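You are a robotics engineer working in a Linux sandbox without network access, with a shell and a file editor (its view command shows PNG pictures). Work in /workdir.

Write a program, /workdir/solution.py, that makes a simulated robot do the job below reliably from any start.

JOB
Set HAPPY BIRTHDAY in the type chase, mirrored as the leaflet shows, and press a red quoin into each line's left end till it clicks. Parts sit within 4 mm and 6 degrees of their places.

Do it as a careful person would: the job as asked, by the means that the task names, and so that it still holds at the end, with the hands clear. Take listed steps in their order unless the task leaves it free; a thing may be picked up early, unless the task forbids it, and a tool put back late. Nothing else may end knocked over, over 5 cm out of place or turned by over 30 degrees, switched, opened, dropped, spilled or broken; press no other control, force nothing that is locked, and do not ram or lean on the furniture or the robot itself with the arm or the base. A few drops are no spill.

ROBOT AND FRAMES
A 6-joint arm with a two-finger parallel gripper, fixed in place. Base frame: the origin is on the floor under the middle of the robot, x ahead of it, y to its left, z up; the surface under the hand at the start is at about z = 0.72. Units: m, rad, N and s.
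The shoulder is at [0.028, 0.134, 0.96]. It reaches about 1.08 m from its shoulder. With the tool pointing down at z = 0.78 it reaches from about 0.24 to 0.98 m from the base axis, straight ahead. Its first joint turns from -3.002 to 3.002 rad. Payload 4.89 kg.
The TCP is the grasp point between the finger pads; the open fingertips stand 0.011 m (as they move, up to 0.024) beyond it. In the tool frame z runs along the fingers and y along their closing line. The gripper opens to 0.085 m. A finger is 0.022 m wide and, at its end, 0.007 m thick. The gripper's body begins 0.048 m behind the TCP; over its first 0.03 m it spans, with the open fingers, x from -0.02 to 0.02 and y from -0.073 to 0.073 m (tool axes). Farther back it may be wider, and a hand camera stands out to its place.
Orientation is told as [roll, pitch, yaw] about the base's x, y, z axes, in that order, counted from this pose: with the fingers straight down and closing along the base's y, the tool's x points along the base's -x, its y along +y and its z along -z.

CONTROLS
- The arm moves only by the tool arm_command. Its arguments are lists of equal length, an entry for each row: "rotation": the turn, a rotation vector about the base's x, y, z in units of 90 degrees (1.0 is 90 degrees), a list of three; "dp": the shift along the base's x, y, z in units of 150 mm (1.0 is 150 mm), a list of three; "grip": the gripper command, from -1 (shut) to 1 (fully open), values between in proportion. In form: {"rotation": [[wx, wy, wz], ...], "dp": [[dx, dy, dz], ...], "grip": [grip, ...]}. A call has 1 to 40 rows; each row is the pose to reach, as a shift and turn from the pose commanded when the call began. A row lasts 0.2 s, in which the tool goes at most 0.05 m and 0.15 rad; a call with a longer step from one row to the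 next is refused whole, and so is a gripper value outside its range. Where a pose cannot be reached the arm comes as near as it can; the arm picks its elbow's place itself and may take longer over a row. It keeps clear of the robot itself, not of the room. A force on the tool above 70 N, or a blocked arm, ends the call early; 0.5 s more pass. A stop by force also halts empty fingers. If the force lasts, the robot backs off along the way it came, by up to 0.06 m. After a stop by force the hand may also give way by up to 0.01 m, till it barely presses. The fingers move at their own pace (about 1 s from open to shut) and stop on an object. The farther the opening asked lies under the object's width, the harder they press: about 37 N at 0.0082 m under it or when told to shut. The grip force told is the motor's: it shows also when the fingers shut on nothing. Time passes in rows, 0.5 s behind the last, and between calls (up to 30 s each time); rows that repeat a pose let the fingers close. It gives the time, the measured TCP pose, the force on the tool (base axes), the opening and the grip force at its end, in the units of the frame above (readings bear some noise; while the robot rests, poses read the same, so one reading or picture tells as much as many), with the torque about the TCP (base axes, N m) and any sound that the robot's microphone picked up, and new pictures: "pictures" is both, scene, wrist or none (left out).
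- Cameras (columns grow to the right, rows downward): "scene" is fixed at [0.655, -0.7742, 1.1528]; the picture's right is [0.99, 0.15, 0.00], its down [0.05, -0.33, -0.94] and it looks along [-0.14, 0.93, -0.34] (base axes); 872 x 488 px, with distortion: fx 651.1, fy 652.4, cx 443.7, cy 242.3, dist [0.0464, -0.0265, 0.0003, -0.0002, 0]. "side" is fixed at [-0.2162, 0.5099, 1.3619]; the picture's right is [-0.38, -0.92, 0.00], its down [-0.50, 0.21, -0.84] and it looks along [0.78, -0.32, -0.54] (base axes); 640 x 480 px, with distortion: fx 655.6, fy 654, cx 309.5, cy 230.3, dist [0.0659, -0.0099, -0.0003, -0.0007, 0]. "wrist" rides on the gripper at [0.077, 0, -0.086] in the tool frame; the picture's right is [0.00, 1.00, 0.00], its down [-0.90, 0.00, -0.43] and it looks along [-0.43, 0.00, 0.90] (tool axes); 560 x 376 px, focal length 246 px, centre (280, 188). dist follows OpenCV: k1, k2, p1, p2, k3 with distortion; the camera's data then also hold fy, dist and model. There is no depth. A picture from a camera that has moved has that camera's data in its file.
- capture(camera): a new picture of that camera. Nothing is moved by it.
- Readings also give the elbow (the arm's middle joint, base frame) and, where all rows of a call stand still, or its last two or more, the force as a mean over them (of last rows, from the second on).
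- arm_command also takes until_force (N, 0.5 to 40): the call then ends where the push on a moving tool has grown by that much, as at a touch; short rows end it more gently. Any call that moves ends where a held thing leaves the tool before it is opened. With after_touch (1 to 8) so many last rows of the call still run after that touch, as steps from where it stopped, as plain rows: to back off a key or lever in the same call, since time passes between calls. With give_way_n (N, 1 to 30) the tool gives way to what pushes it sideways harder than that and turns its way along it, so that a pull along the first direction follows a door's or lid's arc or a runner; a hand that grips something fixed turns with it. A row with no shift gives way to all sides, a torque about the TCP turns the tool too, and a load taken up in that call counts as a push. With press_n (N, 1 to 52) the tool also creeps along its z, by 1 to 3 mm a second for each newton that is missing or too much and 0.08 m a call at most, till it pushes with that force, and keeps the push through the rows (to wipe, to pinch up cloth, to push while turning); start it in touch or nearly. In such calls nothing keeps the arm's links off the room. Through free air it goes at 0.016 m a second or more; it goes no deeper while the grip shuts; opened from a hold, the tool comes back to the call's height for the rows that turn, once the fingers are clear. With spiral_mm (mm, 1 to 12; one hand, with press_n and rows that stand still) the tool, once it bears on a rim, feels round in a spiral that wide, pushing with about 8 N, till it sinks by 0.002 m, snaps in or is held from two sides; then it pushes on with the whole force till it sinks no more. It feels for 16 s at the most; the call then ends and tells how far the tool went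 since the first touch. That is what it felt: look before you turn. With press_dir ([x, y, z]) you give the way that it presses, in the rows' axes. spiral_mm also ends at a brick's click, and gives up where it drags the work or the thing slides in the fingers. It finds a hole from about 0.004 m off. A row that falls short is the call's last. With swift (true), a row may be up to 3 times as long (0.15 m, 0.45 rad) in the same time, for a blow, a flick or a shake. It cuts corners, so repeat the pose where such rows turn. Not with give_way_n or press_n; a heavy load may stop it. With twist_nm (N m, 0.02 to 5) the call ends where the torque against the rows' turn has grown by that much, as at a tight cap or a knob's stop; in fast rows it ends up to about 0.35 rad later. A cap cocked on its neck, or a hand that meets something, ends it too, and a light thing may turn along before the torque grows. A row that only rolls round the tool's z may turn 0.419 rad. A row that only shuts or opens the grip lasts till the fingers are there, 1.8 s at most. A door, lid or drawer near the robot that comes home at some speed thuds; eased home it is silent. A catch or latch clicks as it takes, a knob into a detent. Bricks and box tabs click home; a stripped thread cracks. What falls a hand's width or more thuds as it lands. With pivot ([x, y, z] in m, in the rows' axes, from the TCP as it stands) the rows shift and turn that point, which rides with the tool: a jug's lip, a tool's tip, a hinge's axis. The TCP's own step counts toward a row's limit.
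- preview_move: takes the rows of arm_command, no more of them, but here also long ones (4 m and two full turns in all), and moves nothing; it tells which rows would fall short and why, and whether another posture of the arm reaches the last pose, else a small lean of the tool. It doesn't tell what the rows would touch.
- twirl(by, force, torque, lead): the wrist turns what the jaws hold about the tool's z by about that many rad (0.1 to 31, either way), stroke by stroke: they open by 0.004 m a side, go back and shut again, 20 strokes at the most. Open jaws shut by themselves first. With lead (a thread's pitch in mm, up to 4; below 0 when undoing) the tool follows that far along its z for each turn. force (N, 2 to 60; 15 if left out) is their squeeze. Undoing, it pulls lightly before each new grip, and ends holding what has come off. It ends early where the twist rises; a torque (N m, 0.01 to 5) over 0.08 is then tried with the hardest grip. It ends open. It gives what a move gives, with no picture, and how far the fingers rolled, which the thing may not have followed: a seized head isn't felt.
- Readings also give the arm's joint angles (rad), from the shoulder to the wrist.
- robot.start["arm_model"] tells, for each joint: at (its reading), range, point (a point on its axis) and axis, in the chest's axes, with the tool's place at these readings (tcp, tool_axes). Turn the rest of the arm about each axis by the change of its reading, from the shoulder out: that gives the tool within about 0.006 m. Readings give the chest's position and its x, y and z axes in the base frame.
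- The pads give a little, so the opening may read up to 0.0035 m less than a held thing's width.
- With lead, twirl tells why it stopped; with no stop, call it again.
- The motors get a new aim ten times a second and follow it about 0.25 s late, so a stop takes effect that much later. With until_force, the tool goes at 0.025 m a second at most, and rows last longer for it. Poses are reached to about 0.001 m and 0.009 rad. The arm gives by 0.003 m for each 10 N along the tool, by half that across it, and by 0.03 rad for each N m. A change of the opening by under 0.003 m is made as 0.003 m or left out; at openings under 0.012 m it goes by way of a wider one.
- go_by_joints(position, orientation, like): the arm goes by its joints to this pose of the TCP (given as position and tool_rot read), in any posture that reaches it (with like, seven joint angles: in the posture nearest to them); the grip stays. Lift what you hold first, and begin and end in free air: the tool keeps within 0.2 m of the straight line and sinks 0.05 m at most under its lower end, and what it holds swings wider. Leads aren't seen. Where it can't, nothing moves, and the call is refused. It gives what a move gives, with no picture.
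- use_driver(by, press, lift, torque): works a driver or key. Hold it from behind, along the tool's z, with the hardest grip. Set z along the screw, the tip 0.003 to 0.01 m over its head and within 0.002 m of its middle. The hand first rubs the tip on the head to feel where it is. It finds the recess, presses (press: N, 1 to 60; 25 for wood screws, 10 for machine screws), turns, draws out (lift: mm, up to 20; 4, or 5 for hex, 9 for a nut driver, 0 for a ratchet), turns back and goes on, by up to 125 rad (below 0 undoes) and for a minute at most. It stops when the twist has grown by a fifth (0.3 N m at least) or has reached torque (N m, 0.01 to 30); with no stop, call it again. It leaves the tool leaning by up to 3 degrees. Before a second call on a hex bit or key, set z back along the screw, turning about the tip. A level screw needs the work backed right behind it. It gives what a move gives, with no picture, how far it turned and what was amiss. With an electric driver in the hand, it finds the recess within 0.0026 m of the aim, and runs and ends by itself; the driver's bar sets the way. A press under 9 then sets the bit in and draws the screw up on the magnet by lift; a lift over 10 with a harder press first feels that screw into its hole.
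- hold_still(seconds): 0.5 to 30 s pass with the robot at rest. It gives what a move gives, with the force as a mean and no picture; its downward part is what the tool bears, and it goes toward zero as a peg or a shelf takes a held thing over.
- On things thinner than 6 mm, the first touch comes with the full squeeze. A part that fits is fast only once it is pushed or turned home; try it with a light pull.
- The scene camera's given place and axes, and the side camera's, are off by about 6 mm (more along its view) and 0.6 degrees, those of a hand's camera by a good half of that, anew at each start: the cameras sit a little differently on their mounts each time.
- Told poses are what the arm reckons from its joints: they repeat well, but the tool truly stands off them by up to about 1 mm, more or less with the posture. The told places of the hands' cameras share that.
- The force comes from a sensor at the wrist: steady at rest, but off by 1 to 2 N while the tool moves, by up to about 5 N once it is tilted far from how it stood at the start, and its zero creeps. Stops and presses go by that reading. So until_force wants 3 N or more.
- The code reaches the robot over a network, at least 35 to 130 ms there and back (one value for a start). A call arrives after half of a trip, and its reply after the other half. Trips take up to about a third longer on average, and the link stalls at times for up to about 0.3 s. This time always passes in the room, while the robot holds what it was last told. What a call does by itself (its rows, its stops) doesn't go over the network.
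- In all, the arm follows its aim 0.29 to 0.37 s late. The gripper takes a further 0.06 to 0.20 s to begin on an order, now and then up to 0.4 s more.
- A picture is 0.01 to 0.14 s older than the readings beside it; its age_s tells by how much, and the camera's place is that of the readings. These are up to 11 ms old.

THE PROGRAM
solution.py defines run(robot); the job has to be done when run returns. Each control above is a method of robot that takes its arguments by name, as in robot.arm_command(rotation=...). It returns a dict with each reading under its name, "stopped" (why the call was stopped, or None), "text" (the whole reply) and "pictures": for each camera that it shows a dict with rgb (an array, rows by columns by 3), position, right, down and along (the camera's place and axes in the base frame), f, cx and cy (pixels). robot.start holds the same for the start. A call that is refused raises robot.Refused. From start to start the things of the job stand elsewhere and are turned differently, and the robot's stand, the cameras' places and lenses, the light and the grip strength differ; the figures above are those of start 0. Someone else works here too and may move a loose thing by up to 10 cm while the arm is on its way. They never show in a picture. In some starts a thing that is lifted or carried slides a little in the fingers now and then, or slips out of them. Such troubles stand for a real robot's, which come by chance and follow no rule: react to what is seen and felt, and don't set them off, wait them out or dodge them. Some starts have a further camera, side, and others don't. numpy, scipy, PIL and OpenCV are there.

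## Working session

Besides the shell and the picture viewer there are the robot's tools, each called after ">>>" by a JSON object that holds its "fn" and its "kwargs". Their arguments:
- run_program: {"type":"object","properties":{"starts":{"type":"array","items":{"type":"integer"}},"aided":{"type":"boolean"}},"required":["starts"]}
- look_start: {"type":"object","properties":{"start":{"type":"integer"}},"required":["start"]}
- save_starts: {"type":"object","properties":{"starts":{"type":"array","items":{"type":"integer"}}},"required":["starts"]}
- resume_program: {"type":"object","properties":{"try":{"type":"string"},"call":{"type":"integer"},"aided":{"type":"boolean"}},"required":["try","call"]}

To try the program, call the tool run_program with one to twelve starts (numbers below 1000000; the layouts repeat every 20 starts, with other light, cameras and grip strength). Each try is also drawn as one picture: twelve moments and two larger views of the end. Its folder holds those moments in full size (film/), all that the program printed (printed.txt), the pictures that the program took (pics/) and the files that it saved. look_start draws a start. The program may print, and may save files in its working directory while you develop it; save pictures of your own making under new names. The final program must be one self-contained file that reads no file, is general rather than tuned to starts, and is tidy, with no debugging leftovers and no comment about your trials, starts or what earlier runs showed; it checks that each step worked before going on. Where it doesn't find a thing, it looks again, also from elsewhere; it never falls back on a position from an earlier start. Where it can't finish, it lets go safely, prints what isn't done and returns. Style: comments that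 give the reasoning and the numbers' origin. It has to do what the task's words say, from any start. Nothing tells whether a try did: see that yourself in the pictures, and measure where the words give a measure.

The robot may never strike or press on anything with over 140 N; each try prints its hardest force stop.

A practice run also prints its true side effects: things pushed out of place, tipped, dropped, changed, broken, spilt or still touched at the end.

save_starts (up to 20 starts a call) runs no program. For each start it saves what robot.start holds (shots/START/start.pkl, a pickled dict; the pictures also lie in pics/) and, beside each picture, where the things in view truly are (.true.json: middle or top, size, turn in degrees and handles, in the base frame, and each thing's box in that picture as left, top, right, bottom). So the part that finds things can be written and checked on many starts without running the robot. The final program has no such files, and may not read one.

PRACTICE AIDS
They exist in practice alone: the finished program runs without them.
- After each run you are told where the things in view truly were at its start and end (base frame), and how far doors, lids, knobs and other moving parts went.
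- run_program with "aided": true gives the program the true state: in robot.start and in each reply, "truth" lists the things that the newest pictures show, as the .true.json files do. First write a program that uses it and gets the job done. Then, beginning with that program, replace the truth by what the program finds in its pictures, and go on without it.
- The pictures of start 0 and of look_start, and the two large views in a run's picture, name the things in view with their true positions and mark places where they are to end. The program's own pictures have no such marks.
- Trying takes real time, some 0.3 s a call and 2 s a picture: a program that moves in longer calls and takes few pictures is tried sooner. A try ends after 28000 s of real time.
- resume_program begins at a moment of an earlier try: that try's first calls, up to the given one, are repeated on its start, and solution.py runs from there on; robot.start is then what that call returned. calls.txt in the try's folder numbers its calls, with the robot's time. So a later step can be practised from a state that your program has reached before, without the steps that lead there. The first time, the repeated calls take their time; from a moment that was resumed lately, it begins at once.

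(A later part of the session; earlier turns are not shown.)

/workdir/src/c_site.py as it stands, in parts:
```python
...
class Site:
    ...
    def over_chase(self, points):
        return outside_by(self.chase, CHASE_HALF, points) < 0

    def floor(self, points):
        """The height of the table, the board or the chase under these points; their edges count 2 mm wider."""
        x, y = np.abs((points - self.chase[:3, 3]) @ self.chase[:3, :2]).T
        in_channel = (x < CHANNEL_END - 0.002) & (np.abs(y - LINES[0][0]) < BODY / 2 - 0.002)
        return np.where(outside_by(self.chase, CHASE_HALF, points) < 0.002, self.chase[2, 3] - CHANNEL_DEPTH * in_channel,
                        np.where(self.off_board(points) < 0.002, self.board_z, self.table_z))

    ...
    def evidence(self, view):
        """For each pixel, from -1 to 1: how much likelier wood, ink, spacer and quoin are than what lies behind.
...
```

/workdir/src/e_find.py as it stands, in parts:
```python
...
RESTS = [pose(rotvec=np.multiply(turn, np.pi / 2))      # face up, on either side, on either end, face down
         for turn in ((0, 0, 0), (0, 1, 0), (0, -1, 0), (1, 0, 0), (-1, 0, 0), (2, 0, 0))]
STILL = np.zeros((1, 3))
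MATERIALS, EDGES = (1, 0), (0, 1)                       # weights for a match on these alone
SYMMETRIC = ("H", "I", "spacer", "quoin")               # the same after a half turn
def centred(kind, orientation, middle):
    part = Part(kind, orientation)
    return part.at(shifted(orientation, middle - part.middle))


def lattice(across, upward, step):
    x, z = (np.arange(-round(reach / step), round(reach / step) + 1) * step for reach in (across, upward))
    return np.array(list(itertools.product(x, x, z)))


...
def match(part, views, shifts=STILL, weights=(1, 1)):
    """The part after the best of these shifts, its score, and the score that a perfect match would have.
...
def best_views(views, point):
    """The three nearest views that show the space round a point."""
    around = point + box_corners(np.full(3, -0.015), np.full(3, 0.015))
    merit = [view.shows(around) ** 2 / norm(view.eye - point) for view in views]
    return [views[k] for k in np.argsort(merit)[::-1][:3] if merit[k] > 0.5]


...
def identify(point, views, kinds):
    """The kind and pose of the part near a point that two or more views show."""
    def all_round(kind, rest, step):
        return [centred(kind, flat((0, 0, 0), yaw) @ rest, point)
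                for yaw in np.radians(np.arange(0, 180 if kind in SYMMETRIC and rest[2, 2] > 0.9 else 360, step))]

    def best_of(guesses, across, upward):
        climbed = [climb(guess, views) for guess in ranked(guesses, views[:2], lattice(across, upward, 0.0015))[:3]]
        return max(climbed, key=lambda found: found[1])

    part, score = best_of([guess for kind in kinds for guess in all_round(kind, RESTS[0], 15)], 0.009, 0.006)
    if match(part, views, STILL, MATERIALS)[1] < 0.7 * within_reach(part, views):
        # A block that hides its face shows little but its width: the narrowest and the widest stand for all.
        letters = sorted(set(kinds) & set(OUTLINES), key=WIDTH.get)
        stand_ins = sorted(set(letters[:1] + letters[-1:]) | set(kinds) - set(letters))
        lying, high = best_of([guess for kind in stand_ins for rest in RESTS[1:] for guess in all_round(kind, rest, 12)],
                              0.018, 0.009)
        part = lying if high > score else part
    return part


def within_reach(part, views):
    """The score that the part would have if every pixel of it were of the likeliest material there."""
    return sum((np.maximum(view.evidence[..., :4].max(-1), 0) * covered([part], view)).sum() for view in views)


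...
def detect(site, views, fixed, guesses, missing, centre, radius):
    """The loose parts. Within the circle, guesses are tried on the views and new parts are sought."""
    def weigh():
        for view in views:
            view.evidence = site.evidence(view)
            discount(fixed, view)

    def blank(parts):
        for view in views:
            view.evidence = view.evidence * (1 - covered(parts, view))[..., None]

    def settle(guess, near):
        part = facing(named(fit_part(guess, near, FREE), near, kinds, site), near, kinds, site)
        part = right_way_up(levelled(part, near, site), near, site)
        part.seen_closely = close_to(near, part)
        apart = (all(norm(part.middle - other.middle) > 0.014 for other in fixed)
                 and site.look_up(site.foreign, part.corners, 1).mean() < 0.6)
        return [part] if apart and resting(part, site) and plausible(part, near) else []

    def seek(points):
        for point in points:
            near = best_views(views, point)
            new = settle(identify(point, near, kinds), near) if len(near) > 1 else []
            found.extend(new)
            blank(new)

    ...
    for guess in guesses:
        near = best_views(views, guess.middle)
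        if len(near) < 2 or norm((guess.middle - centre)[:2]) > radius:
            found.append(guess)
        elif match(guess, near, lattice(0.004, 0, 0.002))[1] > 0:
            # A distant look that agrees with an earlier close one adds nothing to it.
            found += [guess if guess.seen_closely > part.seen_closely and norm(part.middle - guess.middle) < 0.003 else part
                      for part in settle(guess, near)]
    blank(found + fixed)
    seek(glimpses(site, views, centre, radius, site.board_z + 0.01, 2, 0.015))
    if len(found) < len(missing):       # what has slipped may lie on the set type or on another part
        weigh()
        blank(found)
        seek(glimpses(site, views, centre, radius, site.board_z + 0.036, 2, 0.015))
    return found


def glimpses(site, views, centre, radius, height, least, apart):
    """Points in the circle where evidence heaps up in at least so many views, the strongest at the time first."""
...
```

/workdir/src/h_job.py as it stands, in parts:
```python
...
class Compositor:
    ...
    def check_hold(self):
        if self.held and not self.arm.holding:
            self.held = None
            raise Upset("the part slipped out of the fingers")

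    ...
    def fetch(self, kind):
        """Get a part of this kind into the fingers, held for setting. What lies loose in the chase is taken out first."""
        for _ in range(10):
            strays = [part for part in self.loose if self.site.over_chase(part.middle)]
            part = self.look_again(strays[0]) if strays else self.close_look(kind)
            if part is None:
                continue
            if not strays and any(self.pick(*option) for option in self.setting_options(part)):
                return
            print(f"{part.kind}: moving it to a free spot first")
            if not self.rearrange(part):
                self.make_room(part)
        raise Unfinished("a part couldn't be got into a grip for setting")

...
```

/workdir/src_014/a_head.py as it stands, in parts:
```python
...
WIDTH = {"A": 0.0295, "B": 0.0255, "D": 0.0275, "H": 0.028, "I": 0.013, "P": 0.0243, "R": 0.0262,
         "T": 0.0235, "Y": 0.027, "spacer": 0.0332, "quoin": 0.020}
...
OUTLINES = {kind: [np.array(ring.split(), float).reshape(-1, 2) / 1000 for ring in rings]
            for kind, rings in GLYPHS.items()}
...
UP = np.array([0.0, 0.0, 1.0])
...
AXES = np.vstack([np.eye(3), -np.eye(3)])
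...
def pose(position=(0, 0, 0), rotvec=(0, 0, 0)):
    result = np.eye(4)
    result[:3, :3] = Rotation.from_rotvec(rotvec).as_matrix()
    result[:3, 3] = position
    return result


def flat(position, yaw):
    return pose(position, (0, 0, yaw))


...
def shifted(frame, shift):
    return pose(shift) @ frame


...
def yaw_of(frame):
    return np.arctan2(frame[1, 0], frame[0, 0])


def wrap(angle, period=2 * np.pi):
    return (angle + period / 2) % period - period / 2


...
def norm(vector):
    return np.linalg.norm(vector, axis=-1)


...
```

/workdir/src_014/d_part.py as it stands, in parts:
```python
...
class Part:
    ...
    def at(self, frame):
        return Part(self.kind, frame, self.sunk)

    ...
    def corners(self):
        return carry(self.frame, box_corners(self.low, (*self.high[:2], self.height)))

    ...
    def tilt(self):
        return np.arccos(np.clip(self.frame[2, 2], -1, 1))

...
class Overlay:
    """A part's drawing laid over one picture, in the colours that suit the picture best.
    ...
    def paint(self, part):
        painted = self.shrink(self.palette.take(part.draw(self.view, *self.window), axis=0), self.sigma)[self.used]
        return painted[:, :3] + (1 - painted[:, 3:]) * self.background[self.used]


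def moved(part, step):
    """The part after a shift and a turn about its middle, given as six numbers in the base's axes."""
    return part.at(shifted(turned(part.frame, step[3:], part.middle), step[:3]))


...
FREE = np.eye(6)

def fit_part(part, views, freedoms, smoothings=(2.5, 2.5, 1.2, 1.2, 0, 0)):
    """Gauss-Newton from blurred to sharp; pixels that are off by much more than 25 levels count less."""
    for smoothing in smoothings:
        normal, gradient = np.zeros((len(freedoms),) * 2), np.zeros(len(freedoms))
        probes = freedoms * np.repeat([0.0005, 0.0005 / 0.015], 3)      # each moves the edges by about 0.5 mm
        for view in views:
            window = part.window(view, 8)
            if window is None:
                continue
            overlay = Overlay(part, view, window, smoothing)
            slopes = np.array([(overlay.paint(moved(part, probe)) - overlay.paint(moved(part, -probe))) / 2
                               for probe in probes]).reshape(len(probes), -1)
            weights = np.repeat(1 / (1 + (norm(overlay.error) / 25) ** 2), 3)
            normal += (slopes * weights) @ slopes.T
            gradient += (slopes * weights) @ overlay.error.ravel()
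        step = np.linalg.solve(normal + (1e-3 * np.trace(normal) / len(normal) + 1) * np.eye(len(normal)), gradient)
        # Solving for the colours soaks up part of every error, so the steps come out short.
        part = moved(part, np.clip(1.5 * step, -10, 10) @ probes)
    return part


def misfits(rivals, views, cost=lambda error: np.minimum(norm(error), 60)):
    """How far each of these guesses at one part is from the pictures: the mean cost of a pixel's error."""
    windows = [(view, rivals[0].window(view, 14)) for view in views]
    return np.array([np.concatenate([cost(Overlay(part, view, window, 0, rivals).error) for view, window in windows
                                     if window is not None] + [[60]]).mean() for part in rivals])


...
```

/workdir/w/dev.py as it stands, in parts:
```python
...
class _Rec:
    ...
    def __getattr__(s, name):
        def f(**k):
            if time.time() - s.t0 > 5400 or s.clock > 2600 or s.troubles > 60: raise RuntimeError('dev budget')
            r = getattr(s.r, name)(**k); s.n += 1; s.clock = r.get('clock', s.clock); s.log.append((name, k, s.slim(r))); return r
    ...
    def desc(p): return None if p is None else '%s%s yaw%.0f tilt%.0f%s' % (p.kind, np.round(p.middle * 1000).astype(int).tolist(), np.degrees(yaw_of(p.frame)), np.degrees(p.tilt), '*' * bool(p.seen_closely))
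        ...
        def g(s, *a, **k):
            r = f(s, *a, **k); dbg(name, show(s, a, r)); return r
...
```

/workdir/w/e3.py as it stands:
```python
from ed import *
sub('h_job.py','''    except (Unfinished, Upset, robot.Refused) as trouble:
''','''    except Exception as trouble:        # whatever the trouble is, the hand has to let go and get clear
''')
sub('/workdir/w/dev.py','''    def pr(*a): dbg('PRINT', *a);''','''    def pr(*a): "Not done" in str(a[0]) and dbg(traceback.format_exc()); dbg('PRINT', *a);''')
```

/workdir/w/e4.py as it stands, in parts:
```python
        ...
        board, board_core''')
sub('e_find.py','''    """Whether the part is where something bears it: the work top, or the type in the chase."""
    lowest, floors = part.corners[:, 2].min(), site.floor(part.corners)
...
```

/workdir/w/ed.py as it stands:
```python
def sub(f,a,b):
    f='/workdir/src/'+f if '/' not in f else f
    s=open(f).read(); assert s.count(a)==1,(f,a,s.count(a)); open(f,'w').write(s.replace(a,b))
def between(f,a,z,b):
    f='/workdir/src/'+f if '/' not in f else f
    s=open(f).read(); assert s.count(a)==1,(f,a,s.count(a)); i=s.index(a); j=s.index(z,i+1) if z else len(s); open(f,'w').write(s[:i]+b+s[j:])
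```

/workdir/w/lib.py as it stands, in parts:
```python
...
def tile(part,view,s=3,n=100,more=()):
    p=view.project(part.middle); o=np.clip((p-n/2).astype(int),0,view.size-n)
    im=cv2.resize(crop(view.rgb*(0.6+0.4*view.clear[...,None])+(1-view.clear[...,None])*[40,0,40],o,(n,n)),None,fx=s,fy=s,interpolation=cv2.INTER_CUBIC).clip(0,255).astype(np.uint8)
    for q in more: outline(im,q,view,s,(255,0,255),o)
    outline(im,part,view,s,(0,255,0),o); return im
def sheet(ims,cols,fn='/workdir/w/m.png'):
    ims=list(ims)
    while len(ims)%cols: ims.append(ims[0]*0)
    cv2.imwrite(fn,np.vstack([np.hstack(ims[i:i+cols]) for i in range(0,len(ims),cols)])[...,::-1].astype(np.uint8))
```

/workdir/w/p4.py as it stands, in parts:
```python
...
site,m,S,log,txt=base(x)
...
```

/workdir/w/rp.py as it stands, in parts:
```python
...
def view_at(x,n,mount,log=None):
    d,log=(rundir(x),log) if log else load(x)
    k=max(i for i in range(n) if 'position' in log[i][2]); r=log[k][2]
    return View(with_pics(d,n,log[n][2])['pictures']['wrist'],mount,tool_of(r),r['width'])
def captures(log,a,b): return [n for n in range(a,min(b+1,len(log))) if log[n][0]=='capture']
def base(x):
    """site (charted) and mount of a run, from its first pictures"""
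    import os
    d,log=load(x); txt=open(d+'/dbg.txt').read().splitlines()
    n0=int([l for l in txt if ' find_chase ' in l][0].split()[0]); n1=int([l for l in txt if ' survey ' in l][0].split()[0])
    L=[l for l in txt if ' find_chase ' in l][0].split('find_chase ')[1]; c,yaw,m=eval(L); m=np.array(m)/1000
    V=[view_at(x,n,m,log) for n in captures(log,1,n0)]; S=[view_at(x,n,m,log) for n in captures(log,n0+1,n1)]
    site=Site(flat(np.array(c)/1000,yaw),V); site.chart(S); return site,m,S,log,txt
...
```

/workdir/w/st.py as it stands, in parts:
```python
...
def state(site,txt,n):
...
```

View /workdir/w/m.png

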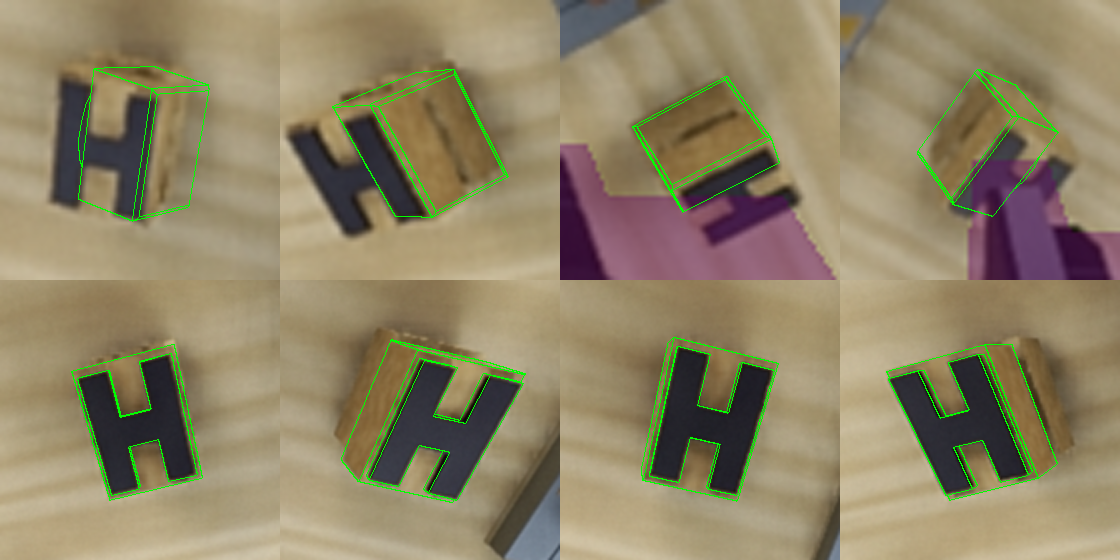

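```bash
cd /workdir/w && cat > e5.py <<'E'
from ed import *
between('e_find.py','''    part, score = best_of([guess for kind in kinds for guess in all_round''','''def within_reach''','''    face_up = [guess for kind in kinds for guess in all_round(kind, RESTS[0], 15)]
    part, score = best_of(face_up, 0.009, 0.006)
    if match(part, views, STILL, MATERIALS)[1] < 0.7 * within_reach(part, views):
        # A block that hides its face shows little but its width: the narrowest and the widest stand for all.
        letters = sorted(set(kinds) & set(OUTLINES), key=WIDTH.get)
        stand_ins = sorted(set(letters[:1] + letters[-1:]) | set(kinds) - set(letters))
        lying = [guess for kind in stand_ins for rest in RESTS[1:] for guess in all_round(kind, rest, 12)]
        stacked = [guess.at(shifted(guess.frame, 0.02 * UP)) for guess in face_up]
        other, high = best_of(lying + stacked, 0.018, 0.009)
        part = other if high > score else part
    return part


''')
between('e_find.py','''    def seek(points):''','''    blank(found + fixed)''','''    def confirm(guess, near):
        seen = settle(guess, near)
        if any(norm(part.middle - guess.middle) > 0.005 or abs(part.tilt - guess.tilt) > 0.3 for part in seen):
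            seen += settle(identify(guess.middle, near, kinds), near)       # the guess was off and may have misled the fit
        part = max(seen, key=lambda part: match(part, near)[1], default=None)
        # A distant look that agrees with an earlier close one adds nothing to it.
        return guess if part and guess.seen_closely > part.seen_closely and norm(part.middle - guess.middle) < 0.003 else part

    def seek(points):
        for point in points:
            near = best_views(views, point)
            new = settle(identify(point, near, kinds), near) if len(near) > 1 else []
            found.extend(new)
            blank(new)

    kinds, found = sorted(set(missing)), []
    weigh()
    for guess in guesses:
        near = best_views(views, guess.middle)
        if len(near) < 2 or norm((guess.middle - centre)[:2]) > radius:
            found.append(guess)
        elif match(guess, near, lattice(0.004, 0, 0.002))[1] > 0:
            found.extend(filter(None, [confirm(guess, near)]))
''')
sub('e_find.py','''        apart = (all(norm(part.middle - other.middle) > 0.014 for other in fixed)''','''        apart = (all(norm(part.middle - other.middle) > 0.012 for other in fixed + found)''')
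sub('h_job.py','''        """Get a part of this kind into the fingers, held for setting. What lies loose in the chase is taken out first."""
        for _ in range(10):
            strays = [part for part in self.loose if self.site.over_chase(part.middle)]
''','''        """Get a part of this kind into the fingers, held for setting. What lies in the chase or on another part goes first."""
        for _ in range(10):
            strays = [part for part in self.loose if self.site.over_chase(part.middle)
                      or part.corners[:, 2].min() > self.site.floor(part.corners).max() + 0.012]
''')
E
python e5.py; python p4.py; grep -n "def detect" -A62 ../src/e_find.py
```

```text
15 16
15 ['H[619, 632, 762] y1 t2 up[0, 0, 1]'] 36.06462645530701
15 ['H[619, 632, 762] y1 t0 up[0, 0, 1]'] 106.06073784828186
15 ['H[619, 632, 762] y0 t0 up[0, 0, 1]'] 39.82211947441101
15 ['H[619, 632, 762] y0 t1 up[0, 0, 1]'] 27.255443811416626
186:def detect(site, views, fixed, guesses, missing, centre, radius):
187-    """The loose parts. Within the circle, guesses are tried on the views and new parts are sought."""
188-    def weigh():
189-        for view in views:
190-            view.evidence = site.evidence(view)
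191-            discount(fixed, view)
192-
193-    def blank(parts):
194-        for view in views:
195-            view.evidence = view.evidence * (1 - covered(parts, view))[..., None]
196-
197-    def settle(guess, near):
198-        part = facing(named(fit_part(guess, near, FREE), near, kinds, site), near, kinds, site)
199-        part = right_way_up(levelled(part, near, site), near, site)
200-        part.seen_closely = close_to(near, part)
201-        apart = (all(norm(part.middle - other.middle) > 0.012 for other in fixed + found)
202-                 and site.look_up(site.foreign, part.corners, 1).mean() < 0.6)
203-        return [part] if apart and resting(part, site) and plausible(part, near) else []
204-
205-    def confirm(guess, near):
206-        seen = settle(guess, near)
207-        if any(norm(part.middle - guess.middle) > 0.005 or abs(part.tilt - guess.tilt) > 0.3 for part in seen):
208-            seen += settle(identify(guess.middle, near, kinds), near)       # the guess was off and may have misled the fit
209-        part = max(seen, key=lambda part: match(part, near)[1], default=None)
210-        # A distant look that agrees with an earlier close one adds nothing to it.
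211-        return guess if part and guess.seen_closely > part.seen_closely and norm(part.middle - guess.middle) < 0.003 else part
212-
213-    def seek(points):
214-        for point in points:
215-            near = best_views(views, point)
216-            new = settle(identify(point, near, kinds), near) if len(near) > 1 else []
217-            found.extend(new)
218-            blank(new)
219-
220-    kinds, found = sorted(set(missing)), []
221-    weigh()
222-    for guess in guesses:
223-        near = best_views(views, guess.middle)
224-        if len(near) < 2 or norm((guess.middle - centre)[:2]) > radius:
225-            found.append(guess)
226-        elif match(guess, near, lattice(0.004, 0, 0.002))[1] > 0:
227-            found.extend(filter(None, [confirm(guess, near)]))
228-    blank(found + fixed)
229-    seek(glimpses(site, views, centre, radius, site.board_z + 0.01, 2, 0.015))
230-    if len(found) < len(missing):       # what has slipped may lie on the set type or on another part
231-        weigh()
232-        blank(found)
233-        seek(glimpses(site, views, centre, radius, site.board_z + 0.036, 2, 0.015))
234-    return found
235-
236-
237-def glimpses(site, views, centre, radius, height, least, apart):
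238-    """Points in the circle where evidence heaps up in at least so many views, the strongest at the time first."""
239-    wanted = norm((site.grid - centre)[..., :2]) < radius
240-    # The leaflet shows parts too, and the floor may have the colour of wood.
241-    opens = [site.in_the_open(view, height) for view in views]
242-    for _ in range(40):
243-        plans = [site.plan(view, np.maximum(view.evidence[..., :4].max(-1), 0), height) * open_ for view, open_ in zip(views, opens)]
244-        counts = np.isfinite(plans).sum(0)
245-        heap = blur((np.nansum(plans, 0) / np.maximum(counts, least)).astype(np.float32), 0.008 / site.CELL) * wanted * (counts >= least)
246-        if heap.max() < 0.1:        # a part heaps up 0.3 to 1, one that hides its face on the board 0.15
247-            return
248-        point = np.append(site.grid[np.unravel_index(heap.argmax(), heap.shape)][:2], height)
```

```bash
cd /workdir/w && cat > e6.py <<'E'
from ed import *
between('e_find.py','''    if len(found) < len(missing):       # what''','''    return found''','''    if len(found) < len(missing):       # what has slipped over the chase may lie on the set type
        weigh()
        blank(found)
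        seek(point for point in glimpses(site, views, centre, radius, site.chase[2, 3] + 0.025, 2, 0.015)
             if any(norm(point - part.middle) < 0.04 for part in fixed))
''')
E
python e6.py; cat > lk.py <<'E'
"""re-run the close looks of logged runs; odd = only the parts that weren't level and upright"""
from st import *
def parse(s):
    if s is None: return None
    k,x,y,z,yaw,t=re.match(r'(\w+)\[(.*), (.*), (.*)\] yaw(\S+) tilt(\d+)',s).groups(); return k,np.array([x,y,z],float)/1000,float(yaw),float(t)
mode=sys.argv[1]
for x in sys.argv[2:]:
    site,m,S,log,txt=base(x); n=bad=0; t0=time.time()
    for l in txt:
        if ' look_again ' not in l: continue
        b=int(l.split()[0]); g,r=map(parse,eval(l.split('look_again ')[1]))
        if r is None or (mode=='odd')!=(r[3]>3): continue
        fixed,missing=state(site,txt,b)
        V=[view_at(x,c,m,log) for c in captures(log,b-40,b)[-2:]]
        G=[centred(g[0],flat((0,0,0),np.radians(g[2])),g[1])] if g[3]<3 else []
        P=detect(site,V,fixed,G,missing,r[1],0.02); p=min(P,key=lambda p:norm(p.middle-r[1]),default=None); n+=1
        ok=p and p.kind==r[0] and norm(p.middle-r[1])<0.0025 and abs(np.degrees(p.tilt)-r[3])<6 and (r[3]>45 or abs(wrap(yaw_of(p.frame)-np.radians(r[2]),np.pi if p.kind in SYMMETRIC else 2*np.pi))<0.06)
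        if not ok: bad+=1; print('  ',x,b,l.split('look_again ')[1].split("', ")[-1],'->',p and desc(p),flush=True)
    print(x,n,bad,'%.0fs'%(time.time()-t0),flush=True)
E
export OMP_NUM_THREADS=1 OPENBLAS_NUM_THREADS=1; (ls ../runs | grep "^01[3456]_" | xargs -P2 -n2 python lk.py odd > lk_odd.txt 2>&1; ls ../runs | grep "^01[46]_" | xargs -P2 -n2 python lk.py level > lk_level.txt 2>&1; echo done) | tail -1
```

```text
Still running in the background as job /tmp/bash_jobs.1000/1671d9f4ec91 (pid 6822).
```

```bash
cd /workdir/w && cut -c1-170 lk_odd.txt | grep -v "^01.* 0 [0-9]*s$"; echo; awk '/^01/{n+=$2;b+=$3}END{print n,b}' lk_odd.txt; cut -c1-170 lk_level.txt | grep -v "^01.* 0 [0-9]*s$"; awk '/^01/{n+=$2;b+=$3}END{print n,b}' lk_level.txt
```

```text
   013_start256 365 'spacer[458, 496, 737] yaw-144 tilt28*') -> spacer[458, 496, 734] y39 t12 up[0, 0, 1]
013_start256 3 1 14s
   013_start254 303 'A[486, 438, 744] yaw-37 tilt90*') -> B[487, 438, 742] y172 t90 up[-1, 0, 0]
   013_start254 329 'B[573, 424, 742] yaw-116 tilt90*') -> T[573, 425, 741] y-17 t90 up[1, 0, 0]
013_start254 3 2 13s
   013_start267 419 'Y[290, 618, 743] yaw-2 tilt90*') -> T[290, 618, 741] y1 t90 up[1, 0, 0]
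013_start267 4 1 19s
   014_start269 471 'A[644, 336, 735] yaw-71 tilt90*') -> Y[645, 337, 734] y27 t90 up[1, 0, 0]
014_start269 5 1 16s
   014_start271 186 'R[561, 401, 742] yaw-34 tilt90*') -> D[561, 401, 742] y9 t90 up[1, 0, 0]
014_start271 3 1 26s
   015_start282 147 'spacer[197, 425, 732] yaw98 tilt22*') -> spacer[196, 425, 730] y97 t0 up[0, 0, 1]
015_start282 5 1 19s
   015_start287 536 'Y[670, 492, 747] yaw-126 tilt90*') -> None
   015_start286 437 'Y[483, 578, 752] yaw-21 tilt162*') -> D[483, 578, 752] y159 t163 up[0, 0, -1]
   015_start287 668 'Y[97, 669, 732] yaw-7 tilt111*') -> T[99, 669, 734] y-2 t180 up[0, 0, -1]
   015_start287 688 'A[298, 617, 738] yaw-46 tilt88*') -> T[297, 617, 743] y-3 t180 up[0, 0, -1]
015_start286 11 1 37s
015_start287 9 3 78s
   015_start289 525 'I[60, 442, 725] yaw4 tilt74*') -> I[60, 442, 726] y-12 t90 up[-1, 0, 0]
   015_start289 576 'R[164, 461, 729] yaw170 tilt98*') -> I[163, 461, 735] y68 t90 up[-1, 0, 0]
015_start289 7 2 17s
   016_start301 602 'T[91, 753, 742] yaw165 tilt180*') -> B[91, 753, 742] y-15 t180 up[0, 0, -1]
   015_start293 294 'A[475, 676, 743] yaw-1 tilt90*') -> R[476, 676, 741] y160 t90 up[-1, 0, 0]
   016_start301 630 'P[243, 563, 741] yaw-92 tilt90*') -> B[243, 563, 742] y107 t90 up[-1, 0, 0]
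016_start301 2 2 26s
   016_start305 696 'T[615, 214, 732] yaw103 tilt90*') -> A[615, 214, 735] y-86 t90 up[1, 0, 0]
   016_start305 724 'Y[550, 293, 734] yaw-114 tilt90*') -> T[549, 293, 732] y93 t90 up[-1, 0, 0]
016_start305 5 2 32s
   016_start307 756 'T[104, 666, 733] yaw180 tilt180*') -> T[105, 666, 732] y-122 t90 up[1, 0, 0]
   015_start293 322 'A[513, 637, 746] yaw-14 tilt90*') -> Y[517, 680, 738] y0 t0 up[0, 0, 1]
   016_start307 784 'T[293, 617, 742] yaw180 tilt180*') -> T[293, 617, 741] y-23 t90 up[1, 0, 0]
016_start307 9 2 32s
   015_start293 467 'D[393, 485, 733] yaw-72 tilt90*') -> R[393, 485, 732] y61 t90 up[-1, 0, 0]
   015_start293 494 'Y[302, 472, 733] yaw175 tilt90*') -> A[302, 472, 734] y1 t90 up[1, 0, 0]
   016_start309 565 'P[409, 478, 750] yaw-120 tilt159*') -> B[410, 480, 746] y-2 t90 up[-1, 0, 0]
015_start293 9 4 134s
   016_start309 944 'Y[662, 531, 742] yaw165 tilt180*') -> D[662, 531, 742] y165 t180 up[0, 0, -1]
   016_start309 972 'Y[620, 460, 742] yaw12 tilt90*') -> A[620, 460, 743] y-178 t90 up[1, 0, 0]
   016_start316 771 'spacer[458, 499, 737] yaw-143 tilt28*') -> spacer[458, 498, 735] y38 t18 up[0, 0, 1]
016_start309 16 3 81s
016_start316 7 1 19s

161 27
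426 0
```

```bash
cd /workdir/w && cat > lv.py <<'E'
from st import *
cases=[c.split(':') for c in sys.argv[1:]]; ims=[]
for x,b in cases:
    b=int(b); site,m,S,log,txt=base(x); l=[l for l in txt if l.startswith('%d '%b) and ' look_again ' in l][0]
    r=np.array(re.findall(r'\[(.*?), (.*?), (.*?)\]',l)[-1],float)/1000
    fixed,missing=state(site,txt,b); V=[view_at(x,c,m,log) for c in captures(log,b-40,b)[-2:]]
    P=detect(site,V,fixed,[],missing,r,0.02); p=min(P,key=lambda p:norm(p.middle-r),default=None)
    print(x,l,'=>',p and desc(p))
    if p is None or norm(p.middle-r)>0.02: p=centred('I',np.eye(4),r); p.draw=lambda v,o,s,f=4: np.zeros((s[1]*f,s[0]*f),np.uint8)
    ims+=[tile(p,v,3,90) for v in V]
sheet(ims,6)
E
python lv.py 013_start256:365 015_start282:147 015_start287:536 015_start287:668 015_start287:688 016_start307:756 016_start307:784 015_start293:322 016_start309:565 016_start316:771 015_start289:525 016_start305:696 | cut -c1-200
```

```text
013_start256 365 375s look_again ('spacer[457, 496, 737] yaw-143 tilt28', 'spacer[458, 496, 737] yaw-144 tilt28*') => spacer[458, 496, 734] y39 t12 up[0, 0, 1]
015_start282 147 218s look_again ('spacer[196, 424, 731] yaw95 tilt26', 'spacer[197, 425, 732] yaw98 tilt22*') => spacer[196, 425, 730] y97 t0 up[0, 0, 1]
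015_start287 536 665s look_again ('Y[671, 491, 747] yaw-125 tilt90', 'Y[670, 492, 747] yaw-126 tilt90*') => None
015_start287 668 816s look_again ('H[94, 670, 735] yaw-7 tilt125*', 'Y[97, 669, 732] yaw-7 tilt111*') => T[99, 669, 734] y-2 t180 up[0, 0, -1]
015_start287 688 839s look_again ('Y[293, 617, 743] yaw10 tilt90', 'A[298, 617, 738] yaw-46 tilt88*') => T[297, 617, 743] y-3 t180 up[0, 0, -1]
016_start307 756 980s look_again ('T[105, 667, 733] yaw-180 tilt180', 'T[104, 666, 733] yaw180 tilt180*') => T[105, 666, 732] y-122 t90 up[1, 0, 0]
016_start307 784 1003s look_again ('T[293, 617, 742] yaw180 tilt180', 'T[293, 617, 742] yaw180 tilt180*') => T[293, 617, 741] y-23 t90 up[1, 0, 0]
015_start293 322 495s look_again ('A[513, 636, 746] yaw-14 tilt90*', 'A[513, 637, 746] yaw-14 tilt90*') => Y[517, 680, 738] y0 t0 up[0, 0, 1]
016_start309 565 615s look_again ('P[409, 479, 751] yaw-119 tilt159', 'P[409, 478, 750] yaw-120 tilt159*') => B[410, 480, 746] y-2 t90 up[-1, 0, 0]
016_start316 771 666s look_again ('spacer[459, 498, 736] yaw-144 tilt29', 'spacer[458, 499, 737] yaw-143 tilt28*') => spacer[458, 498, 735] y38 t18 up[0, 0, 1]
015_start289 525 621s look_again ('T[54, 442, 723] yaw-2 tilt54', 'I[60, 442, 725] yaw4 tilt74*') => I[60, 442, 726] y-12 t90 up[-1, 0, 0]
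016_start305 696 812s look_again ('R[615, 213, 734] yaw89 tilt90', 'T[615, 214, 732] yaw103 tilt90*') => A[615, 214, 735] y-86 t90 up[1, 0, 0]
```

View /workdir/w/m.png

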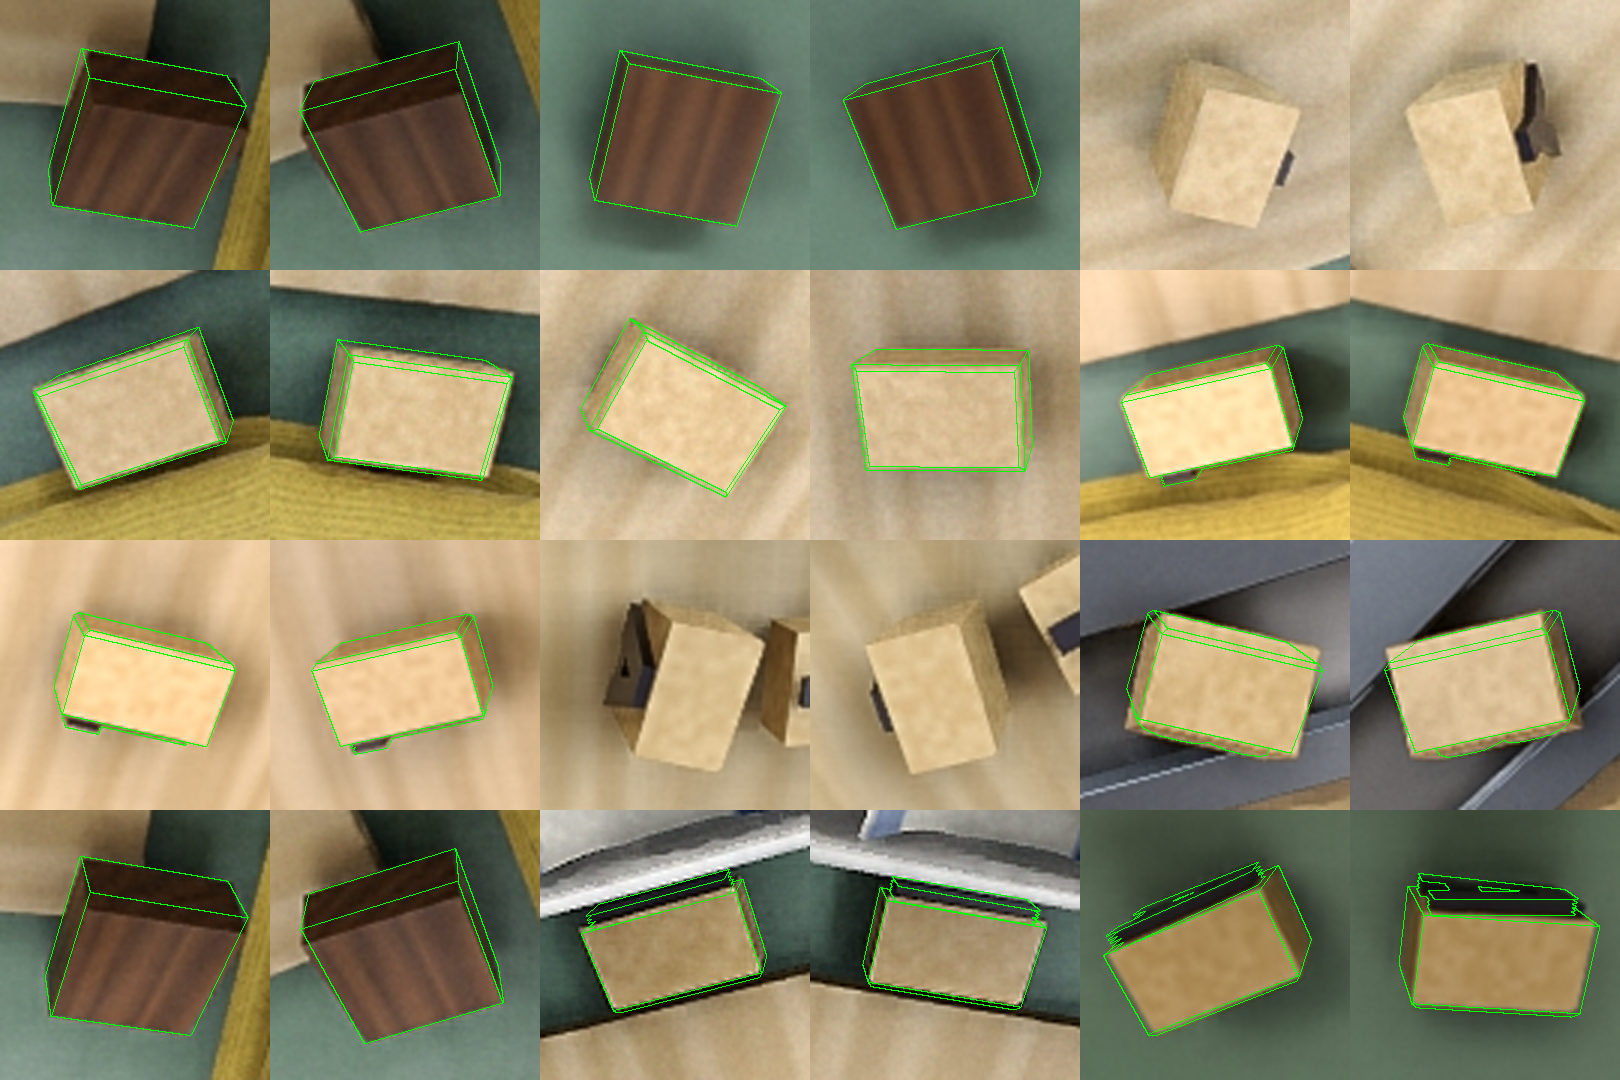

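```bash
cd /workdir/w && cat > lw.py <<'E'
from st import *
cases=[c.split(':') for c in sys.argv[1:]]; ims=[]
for x,b in cases:
    b=int(b); site,m,S,log,txt=base(x); l=[l for l in txt if l.startswith('%d '%b) and ' look_again ' in l][0]
    r=np.array(re.findall(r'\[(.*?), (.*?), (.*?)\]',l)[-1],float)/1000
    fixed,missing=state(site,txt,b); V=[view_at(x,c,m,log) for c in captures(log,b-40,b)[-2:]]
    P=detect(site,V,fixed,[],missing,r,0.02); p=min(P,key=lambda p:norm(p.middle-r),default=None)
    for v in V: v.evidence=site.evidence(v)
    print(x,l)
    R=[p]+[fit_part(p,V,FREE)]+[fit_part(moved(p,np.r_[0,0,0,0.35*a]),V,FREE) for a in AXES[[0,1,3,4]]]
    R+=[fit_part(centred(p.kind,flat((0,0,0),np.radians(-120))@RESTS[5]@pose(rotvec=0.35*a),r),V,FREE) for a in AXES[[0,1,3,4]] if p.letter]
    for q,c in zip(R,misfits(R,V)): print('   ',desc(q),c.round(1),np.round(match(q,V,STILL,MATERIALS)[1:]),np.round(match(q,V,STILL,EDGES)[1:]))
E
python lw.py 013_start256:365 016_start309:565 016_start316:771 | cut -c1-200
```

```text
013_start256 365 375s look_again ('spacer[457, 496, 737] yaw-143 tilt28', 'spacer[458, 496, 737] yaw-144 tilt28*')
    spacer[458, 496, 734] y39 t12 up[0, 0, 1] 17.4 [4889. 5722.] [ 808. 1218.]
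    spacer[458, 496, 737] y36 t28 up[0, 0, 1] 9.4 [5033. 5711.] [1153. 1200.]
    spacer[459, 496, 733] y40 t15 up[0, 0, 1] 16.7 [4807. 5625.] [ 760. 1209.]
    spacer[458, 496, 737] y36 t28 up[0, 0, 1] 9.4 [5034. 5711.] [1150. 1199.]
    spacer[458, 496, 737] y36 t28 up[0, 0, 1] 9.4 [5034. 5711.] [1151. 1199.]
    spacer[459, 496, 732] y40 t5 up[0, 0, 1] 20.4 [4752. 5515.] [ 685. 1203.]
016_start309 565 615s look_again ('P[409, 479, 751] yaw-119 tilt159', 'P[409, 478, 750] yaw-120 tilt159*')
    B[410, 480, 746] y-2 t90 up[-1, 0, 0] 16.9 [4166. 4506.] [ 811. 1358.]
    B[410, 480, 747] y-2 t91 up[-1, 0, 0] 15.9 [4238. 4582.] [ 808. 1367.]
    B[410, 480, 747] y22 t93 up[-1, 0, 0] 16.3 [4303. 4635.] [ 784. 1361.]
    B[410, 480, 746] y-111 t77 up[-1, 0, 0] 18.1 [3747. 4198.] [ 688. 1309.]
    B[410, 480, 746] y-112 t72 up[-1, 0, 0] 17.0 [3697. 4329.] [ 773. 1327.]
    B[410, 480, 747] y9 t92 up[-1, 0, 0] 15.9 [4270. 4606.] [ 811. 1366.]
    B[409, 479, 750] y-120 t174 up[0, 0, -1] 16.6 [4662. 4755.] [ 840. 1066.]
    B[409, 478, 750] y-119 t161 up[0, 0, -1] 14.5 [4763. 4775.] [1008. 1079.]
    B[410, 479, 750] y-120 t174 up[0, 0, -1] 16.7 [4654. 4776.] [ 788. 1079.]
    B[409, 477, 747] y-119 t173 up[0, 0, -1] 25.6 [4304. 4980.] [ 421. 1142.]
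016_start316 771 666s look_again ('spacer[459, 498, 736] yaw-144 tilt29', 'spacer[458, 499, 737] yaw-143 tilt28*')
    spacer[458, 498, 735] y38 t18 up[0, 0, 1] 17.4 [5001. 5816.] [ 905. 1220.]
    spacer[458, 499, 737] y37 t28 up[0, 0, 1] 11.1 [5060. 5777.] [1158. 1203.]
    spacer[458, 498, 736] y37 t23 up[0, 0, 1] 14.0 [5045. 5819.] [ 960. 1215.]
    spacer[458, 499, 737] y37 t28 up[0, 0, 1] 11.1 [5055. 5783.] [1161. 1205.]
    spacer[458, 499, 737] y37 t28 up[0, 0, 1] 11.1 [5060. 5776.] [1162. 1204.]
    spacer[458, 499, 734] y37 t13 up[0, 0, 1] 20.7 [4930. 5720.] [ 826. 1219.]
```

```bash
cd /workdir/w && cat > e7.py <<'E'
from ed import *
between('d_part.py','def fit_part(','def misfits(','''def fit_step(part, views, probes, smoothing):
    """One Gauss-Newton step, in multiples of the probes. Pixels that are off by much more than 25 levels count less."""
    normal, gradient = np.zeros((len(probes),) * 2), np.zeros(len(probes))
    for view in views:
        window = part.window(view, 8)
        if window is None:
            continue
        overlay = Overlay(part, view, window, smoothing)
        slopes = np.array([(overlay.paint(moved(part, probe)) - overlay.paint(moved(part, -probe))) / 2
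                           for probe in probes]).reshape(len(probes), -1)
        weights = np.repeat(1 / (1 + (norm(overlay.error) / 25) ** 2), 3)
        normal += (slopes * weights) @ slopes.T
        gradient += (slopes * weights) @ overlay.error.ravel()
    step = np.linalg.solve(normal + (1e-3 * np.trace(normal) / len(normal) + 1) * np.eye(len(normal)), gradient)
    return np.clip(1.5 * step, -10, 10)     # solving for the colours soaks up part of every error, so steps come out short


def fit_part(part, views, freedoms, smoothings=(2.5, 2.5, 1.2, 1.2, 0, 0)):
    """Fit the drawing to the pictures, from blurred to sharp. A stage is repeated while the part still moves much."""
    probes = freedoms * np.repeat([0.0005, 0.0005 / 0.015], 3)      # each moves the edges by about 0.5 mm
    for smoothing in smoothings:
        for _ in range(3):
            step = fit_step(part, views, probes, smoothing)
            part = moved(part, step @ probes)
            if np.abs(step).max() < 1:
                break
    return part


''')
sub('/workdir/w/dev.py','> 5400 or s.clock > 2600','> 9000 or s.clock > 3600')
E
python e7.py; cp lk_odd.txt lk_odd0.txt; export OMP_NUM_THREADS=1 OPENBLAS_NUM_THREADS=1; ls ../runs | grep "^01[3456]_" | timeout 570 xargs -P2 -n2 python lk.py odd > lk_odd.txt 2>&1; cut -c1-170 lk_odd.txt | grep  "^  " | sort;  awk '/^01/{n+=$2;b+=$3}END{print n,b}' lk_odd.txt
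```

```text
   013_start254 303 'A[486, 438, 744] yaw-37 tilt90*') -> B[487, 438, 742] y91 t90 up[-1, 0, 0]
   013_start254 329 'B[573, 424, 742] yaw-116 tilt90*') -> T[573, 425, 741] y-11 t90 up[1, 0, 0]
   013_start267 419 'Y[290, 618, 743] yaw-2 tilt90*') -> T[290, 618, 741] y1 t90 up[1, 0, 0]
   014_start269 471 'A[644, 336, 735] yaw-71 tilt90*') -> Y[645, 337, 734] y141 t90 up[1, 0, 0]
   014_start271 166 'Y[542, 513, 733] yaw91 tilt90*') -> A[542, 513, 734] y76 t90 up[1, 0, 0]
   014_start275 319 'B[580, 364, 733] yaw-102 tilt90*') -> R[580, 365, 733] y153 t90 up[1, 0, 0]
   015_start282 147 'spacer[197, 425, 732] yaw98 tilt22*') -> spacer[196, 425, 730] y97 t0 up[0, 0, 1]
   015_start286 437 'Y[483, 578, 752] yaw-21 tilt162*') -> D[483, 578, 752] y159 t163 up[0, 0, -1]
   015_start287 536 'Y[670, 492, 747] yaw-126 tilt90*') -> None
   015_start287 668 'Y[97, 669, 732] yaw-7 tilt111*') -> T[99, 669, 734] y-2 t180 up[0, 0, -1]
   015_start287 688 'A[298, 617, 738] yaw-46 tilt88*') -> T[297, 617, 743] y-3 t180 up[0, 0, -1]
   015_start289 525 'I[60, 442, 725] yaw4 tilt74*') -> I[60, 442, 728] y5 t102 up[-1, 0, 0]
   015_start289 576 'R[164, 461, 729] yaw170 tilt98*') -> I[163, 461, 735] y-9 t90 up[-1, 0, 0]
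   015_start293 294 'A[475, 676, 743] yaw-1 tilt90*') -> Y[476, 676, 742] y63 t90 up[-1, 0, 0]
   015_start293 322 'A[513, 637, 746] yaw-14 tilt90*') -> Y[517, 680, 738] y0 t0 up[0, 0, 1]
   015_start293 467 'D[393, 485, 733] yaw-72 tilt90*') -> R[393, 485, 732] y126 t90 up[-1, 0, 0]
   015_start293 494 'Y[302, 472, 733] yaw175 tilt90*') -> A[302, 472, 734] y0 t90 up[1, 0, 0]
   016_start301 602 'T[91, 753, 742] yaw165 tilt180*') -> P[90, 753, 742] y165 t180 up[0, 0, -1]
   016_start301 630 'P[243, 563, 741] yaw-92 tilt90*') -> B[243, 562, 742] y-38 t90 up[1, 0, 0]
   016_start305 696 'T[615, 214, 732] yaw103 tilt90*') -> Y[615, 214, 734] y-98 t90 up[-1, 0, 0]
   016_start305 724 'Y[550, 293, 734] yaw-114 tilt90*') -> T[549, 293, 732] y-87 t90 up[-1, 0, 0]
   016_start307 756 'T[104, 666, 733] yaw180 tilt180*') -> T[105, 666, 732] y-91 t90 up[1, 0, 0]
   016_start307 784 'T[293, 617, 742] yaw180 tilt180*') -> T[293, 617, 741] y12 t90 up[1, 0, 0]
   016_start309 1029 'I[66, 433, 727] yaw-171 tilt123*') -> I[66, 433, 729] y4 t130 up[1, 0, 0]
   016_start309 565 'P[409, 478, 750] yaw-120 tilt159*') -> R[410, 480, 747] y39 t90 up[1, 0, 0]
   016_start309 944 'Y[662, 531, 742] yaw165 tilt180*') -> D[662, 531, 742] y165 t180 up[0, 0, -1]
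161 26
```

```bash
cd /workdir/w && cat > lx.py <<'E'
from st import *
import lib
ident=identify
def spy(point,near,kinds):
    r=ident(point,near,kinds); print('  ident',point,desc(r),np.round(match(r,near,STILL,MATERIALS)[1:]),np.round(match(r,near,STILL,EDGES)[1:]),within_reach(r,near)); return r
lib.identify=spy
pl=plausible
def spy2(p,v):
    r=pl(p,v); print('  plaus',desc(p),r,np.round(match(p,v,STILL,MATERIALS)[1:]),np.round(match(p,v,STILL,EDGES)[1:]),within_reach(p,v)); return r
lib.plausible=spy2
for x,b in [c.split(':') for c in sys.argv[1:]]:
    b=int(b); site,m,S,log,txt=base(x); l=[l for l in txt if l.startswith('%d '%b) and ' look_again ' in l][0]
    r=np.array(re.findall(r'\[(.*?), (.*?), (.*?)\]',l)[-1],float)/1000
    fixed,missing=state(site,txt,b); V=[view_at(x,c,m,log) for c in captures(log,b-40,b)[-2:]]
    print(l); print([desc(p) for p in detect(site,V,fixed,[],missing,r,0.04)])
E
python lx.py 015_start287:536 015_start293:322 | cut -c1-200; cat ../runs/016_start*/dbg.txt | grep PRINT | sed 's/^[0-9]* [0-9]*s PRINT [A-Za-z]*: //; s/[0-9]\+/N/g' | cut -c1-70 | sort | uniq -c | sort -rn; grep "PRINT\|survey" ../runs/016_start309/dbg.txt | cut -c1-70 | awk '{printf "%s | ", $0}' | sed 's/PRINT//g; s/the part slipped out of the fingers/slip/g; s/moving it to a free spot first/move/g'
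```

```text
536 665s look_again ('Y[671, 491, 747] yaw-125 tilt90', 'Y[670, 492, 747] yaw-126 tilt90*')
  ident [0.671 0.5   0.739] A[670, 493, 744] y144 t171 up[0, 0, -1] [ 508. 5460.] [ 306. 1203.] 809.52344
  plaus R[671, 494, 751] y-34 t159 up[0, 0, -1] False [ 478. 5368.] [ 228. 1127.] 788.9688
  ident [0.659 0.488 0.739] A[669, 492, 743] y147 t171 up[0, 0, -1] [ 512. 5412.] [ 308. 1192.] 810.38043
  plaus R[671, 493, 751] y-34 t159 up[0, 0, -1] False [ 481. 5340.] [ 220. 1133.] 789.9104
  ident [0.683 0.491 0.739] A[669, 492, 743] y144 t171 up[0, 0, -1] [ 507. 5361.] [ 319. 1193.] 807.829
  plaus R[672, 494, 751] y-34 t159 up[0, 0, -1] False [ 477. 5369.] [ 235. 1134.] 789.46484
  ident [0.656 0.503 0.739] A[669, 492, 743] y147 t171 up[0, 0, -1] [ 513. 5384.] [ 311. 1190.] 810.02875
  plaus R[671, 493, 751] y-33 t158 up[0, 0, -1] False [ 483. 5316.] [ 212. 1127.] 790.2465
[]
322 495s look_again ('A[513, 636, 746] yaw-14 tilt90*', 'A[513, 637, 746] yaw-14 tilt90*')
  ident [0.517 0.659 0.738] A[514, 642, 750] y-12 t165 up[0, 0, -1] [1541. 5602.] [ 417. 1163.] 1874.8977
  ident [0.52  0.674 0.738] Y[517, 680, 738] y0 t0 up[0, 0, 1] [1484. 4815.] [1236. 1551.] 1973.011
  plaus Y[517, 680, 738] y0 t0 up[0, 0, 1] True [1477. 4849.] [1298. 1561.] 1968.7227
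  ident [0.511 0.632 0.738] A[515, 638, 735] y-11 t157 up[0, 0, -1] [1136. 4800.] [ 343. 1080.] 1401.5859
  ident [0.508 0.647 0.738] A[513, 637, 747] y-12 t90 up[0, 1, 0] [ 796. 4232.] [ 706. 1151.] 1136.7021
  plaus A[513, 637, 746] y-14 t90 up[0, 1, 0] True [ 816. 4188.] [ 755. 1145.] 1152.3447
['Y[517, 680, 738] y0 t0 up[0, 0, 1]', 'A[513, 637, 746] y-14 t90 up[0, 1, 0]']
     87 the part slipped out of the fingers
     73 moving it to a free spot first
      7 N Ns PRINT HAPPY BIRTHDAY is set and both quoins have clicked.
      4 the fingers shut to N mm instead of N
      2 the part doesn't go into the channel
      1 the part doesn't lie in its place
      1 not where it was; looking round
      1 N Ns PRINT Not done: dev budget. Still to be set: quoin.
      1 N Ns PRINT Not done: dev budget. Still to be set: Y, spacer, B, I, R, 
      1 N Ns PRINT Not done: dev budget. Still to be set: R, T, H, D, A, Y, qu
116 66s survey (17, ['spacer[274, 640, 738] yaw78 tilt0', 'spacer[72,  | 133 117s  spacer: slip | 263 177s survey (17, ['spacer[73, 681, 734] yaw111 tilt23', 'Y[99, 304 | 275 229s  spacer: the fingers shut to 24 mm instead of 36 | 332 315s  H: slip | 387 401s  A: slip | 496 467s survey (15, ['spacer[72, 682, 733] yaw110 tilt22', 'Y[99, 304 | 545 583s  P: slip | 565 615s  P: move | 612 676s  P: move | 688 775s  spacer: move | 699 792s  spacer: slip | 719 815s  spacer: move | 750 858s  spacer: slip | 769 885s  spacer: move | 798 917s  spacer: move | 854 991s  B: slip | 915 1058s  A: move | 944 1089s  Y: move | 972 1117s  Y: move | 999 1156s  I: move | 1010 1171s  I: slip | 1029 1190s  I: move | 1050 1225s  I: move | 1070 1257s  I: move | 1151 1363s  T: move | 1182 1433s  T: slip | 1295 1481s survey (7, ['Y[99, 304, 730] yaw65 tilt0', 'quoin[617, 614, | 1412 1651s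  Y: slip | 1448 1676s  Y: move | 1533 1783s  quoin: slip | 1563 1815s  quoin: slip | 1593 1853s  quoin: slip | 1612 1870s  quoin: move | 1666 1949s  quoin: the part doesn't go into the channel | 1712 2005s  quoin: the part doesn't go into the channel | 1756 2058s  quoin: the part doesn't lie in its place | 1909 2219s survey (0, []) |     self.survey() |   File "solution.py", line 1321, in survey | 1954 2257s  Not done: dev budget. Still to be set: quoin. | 
```

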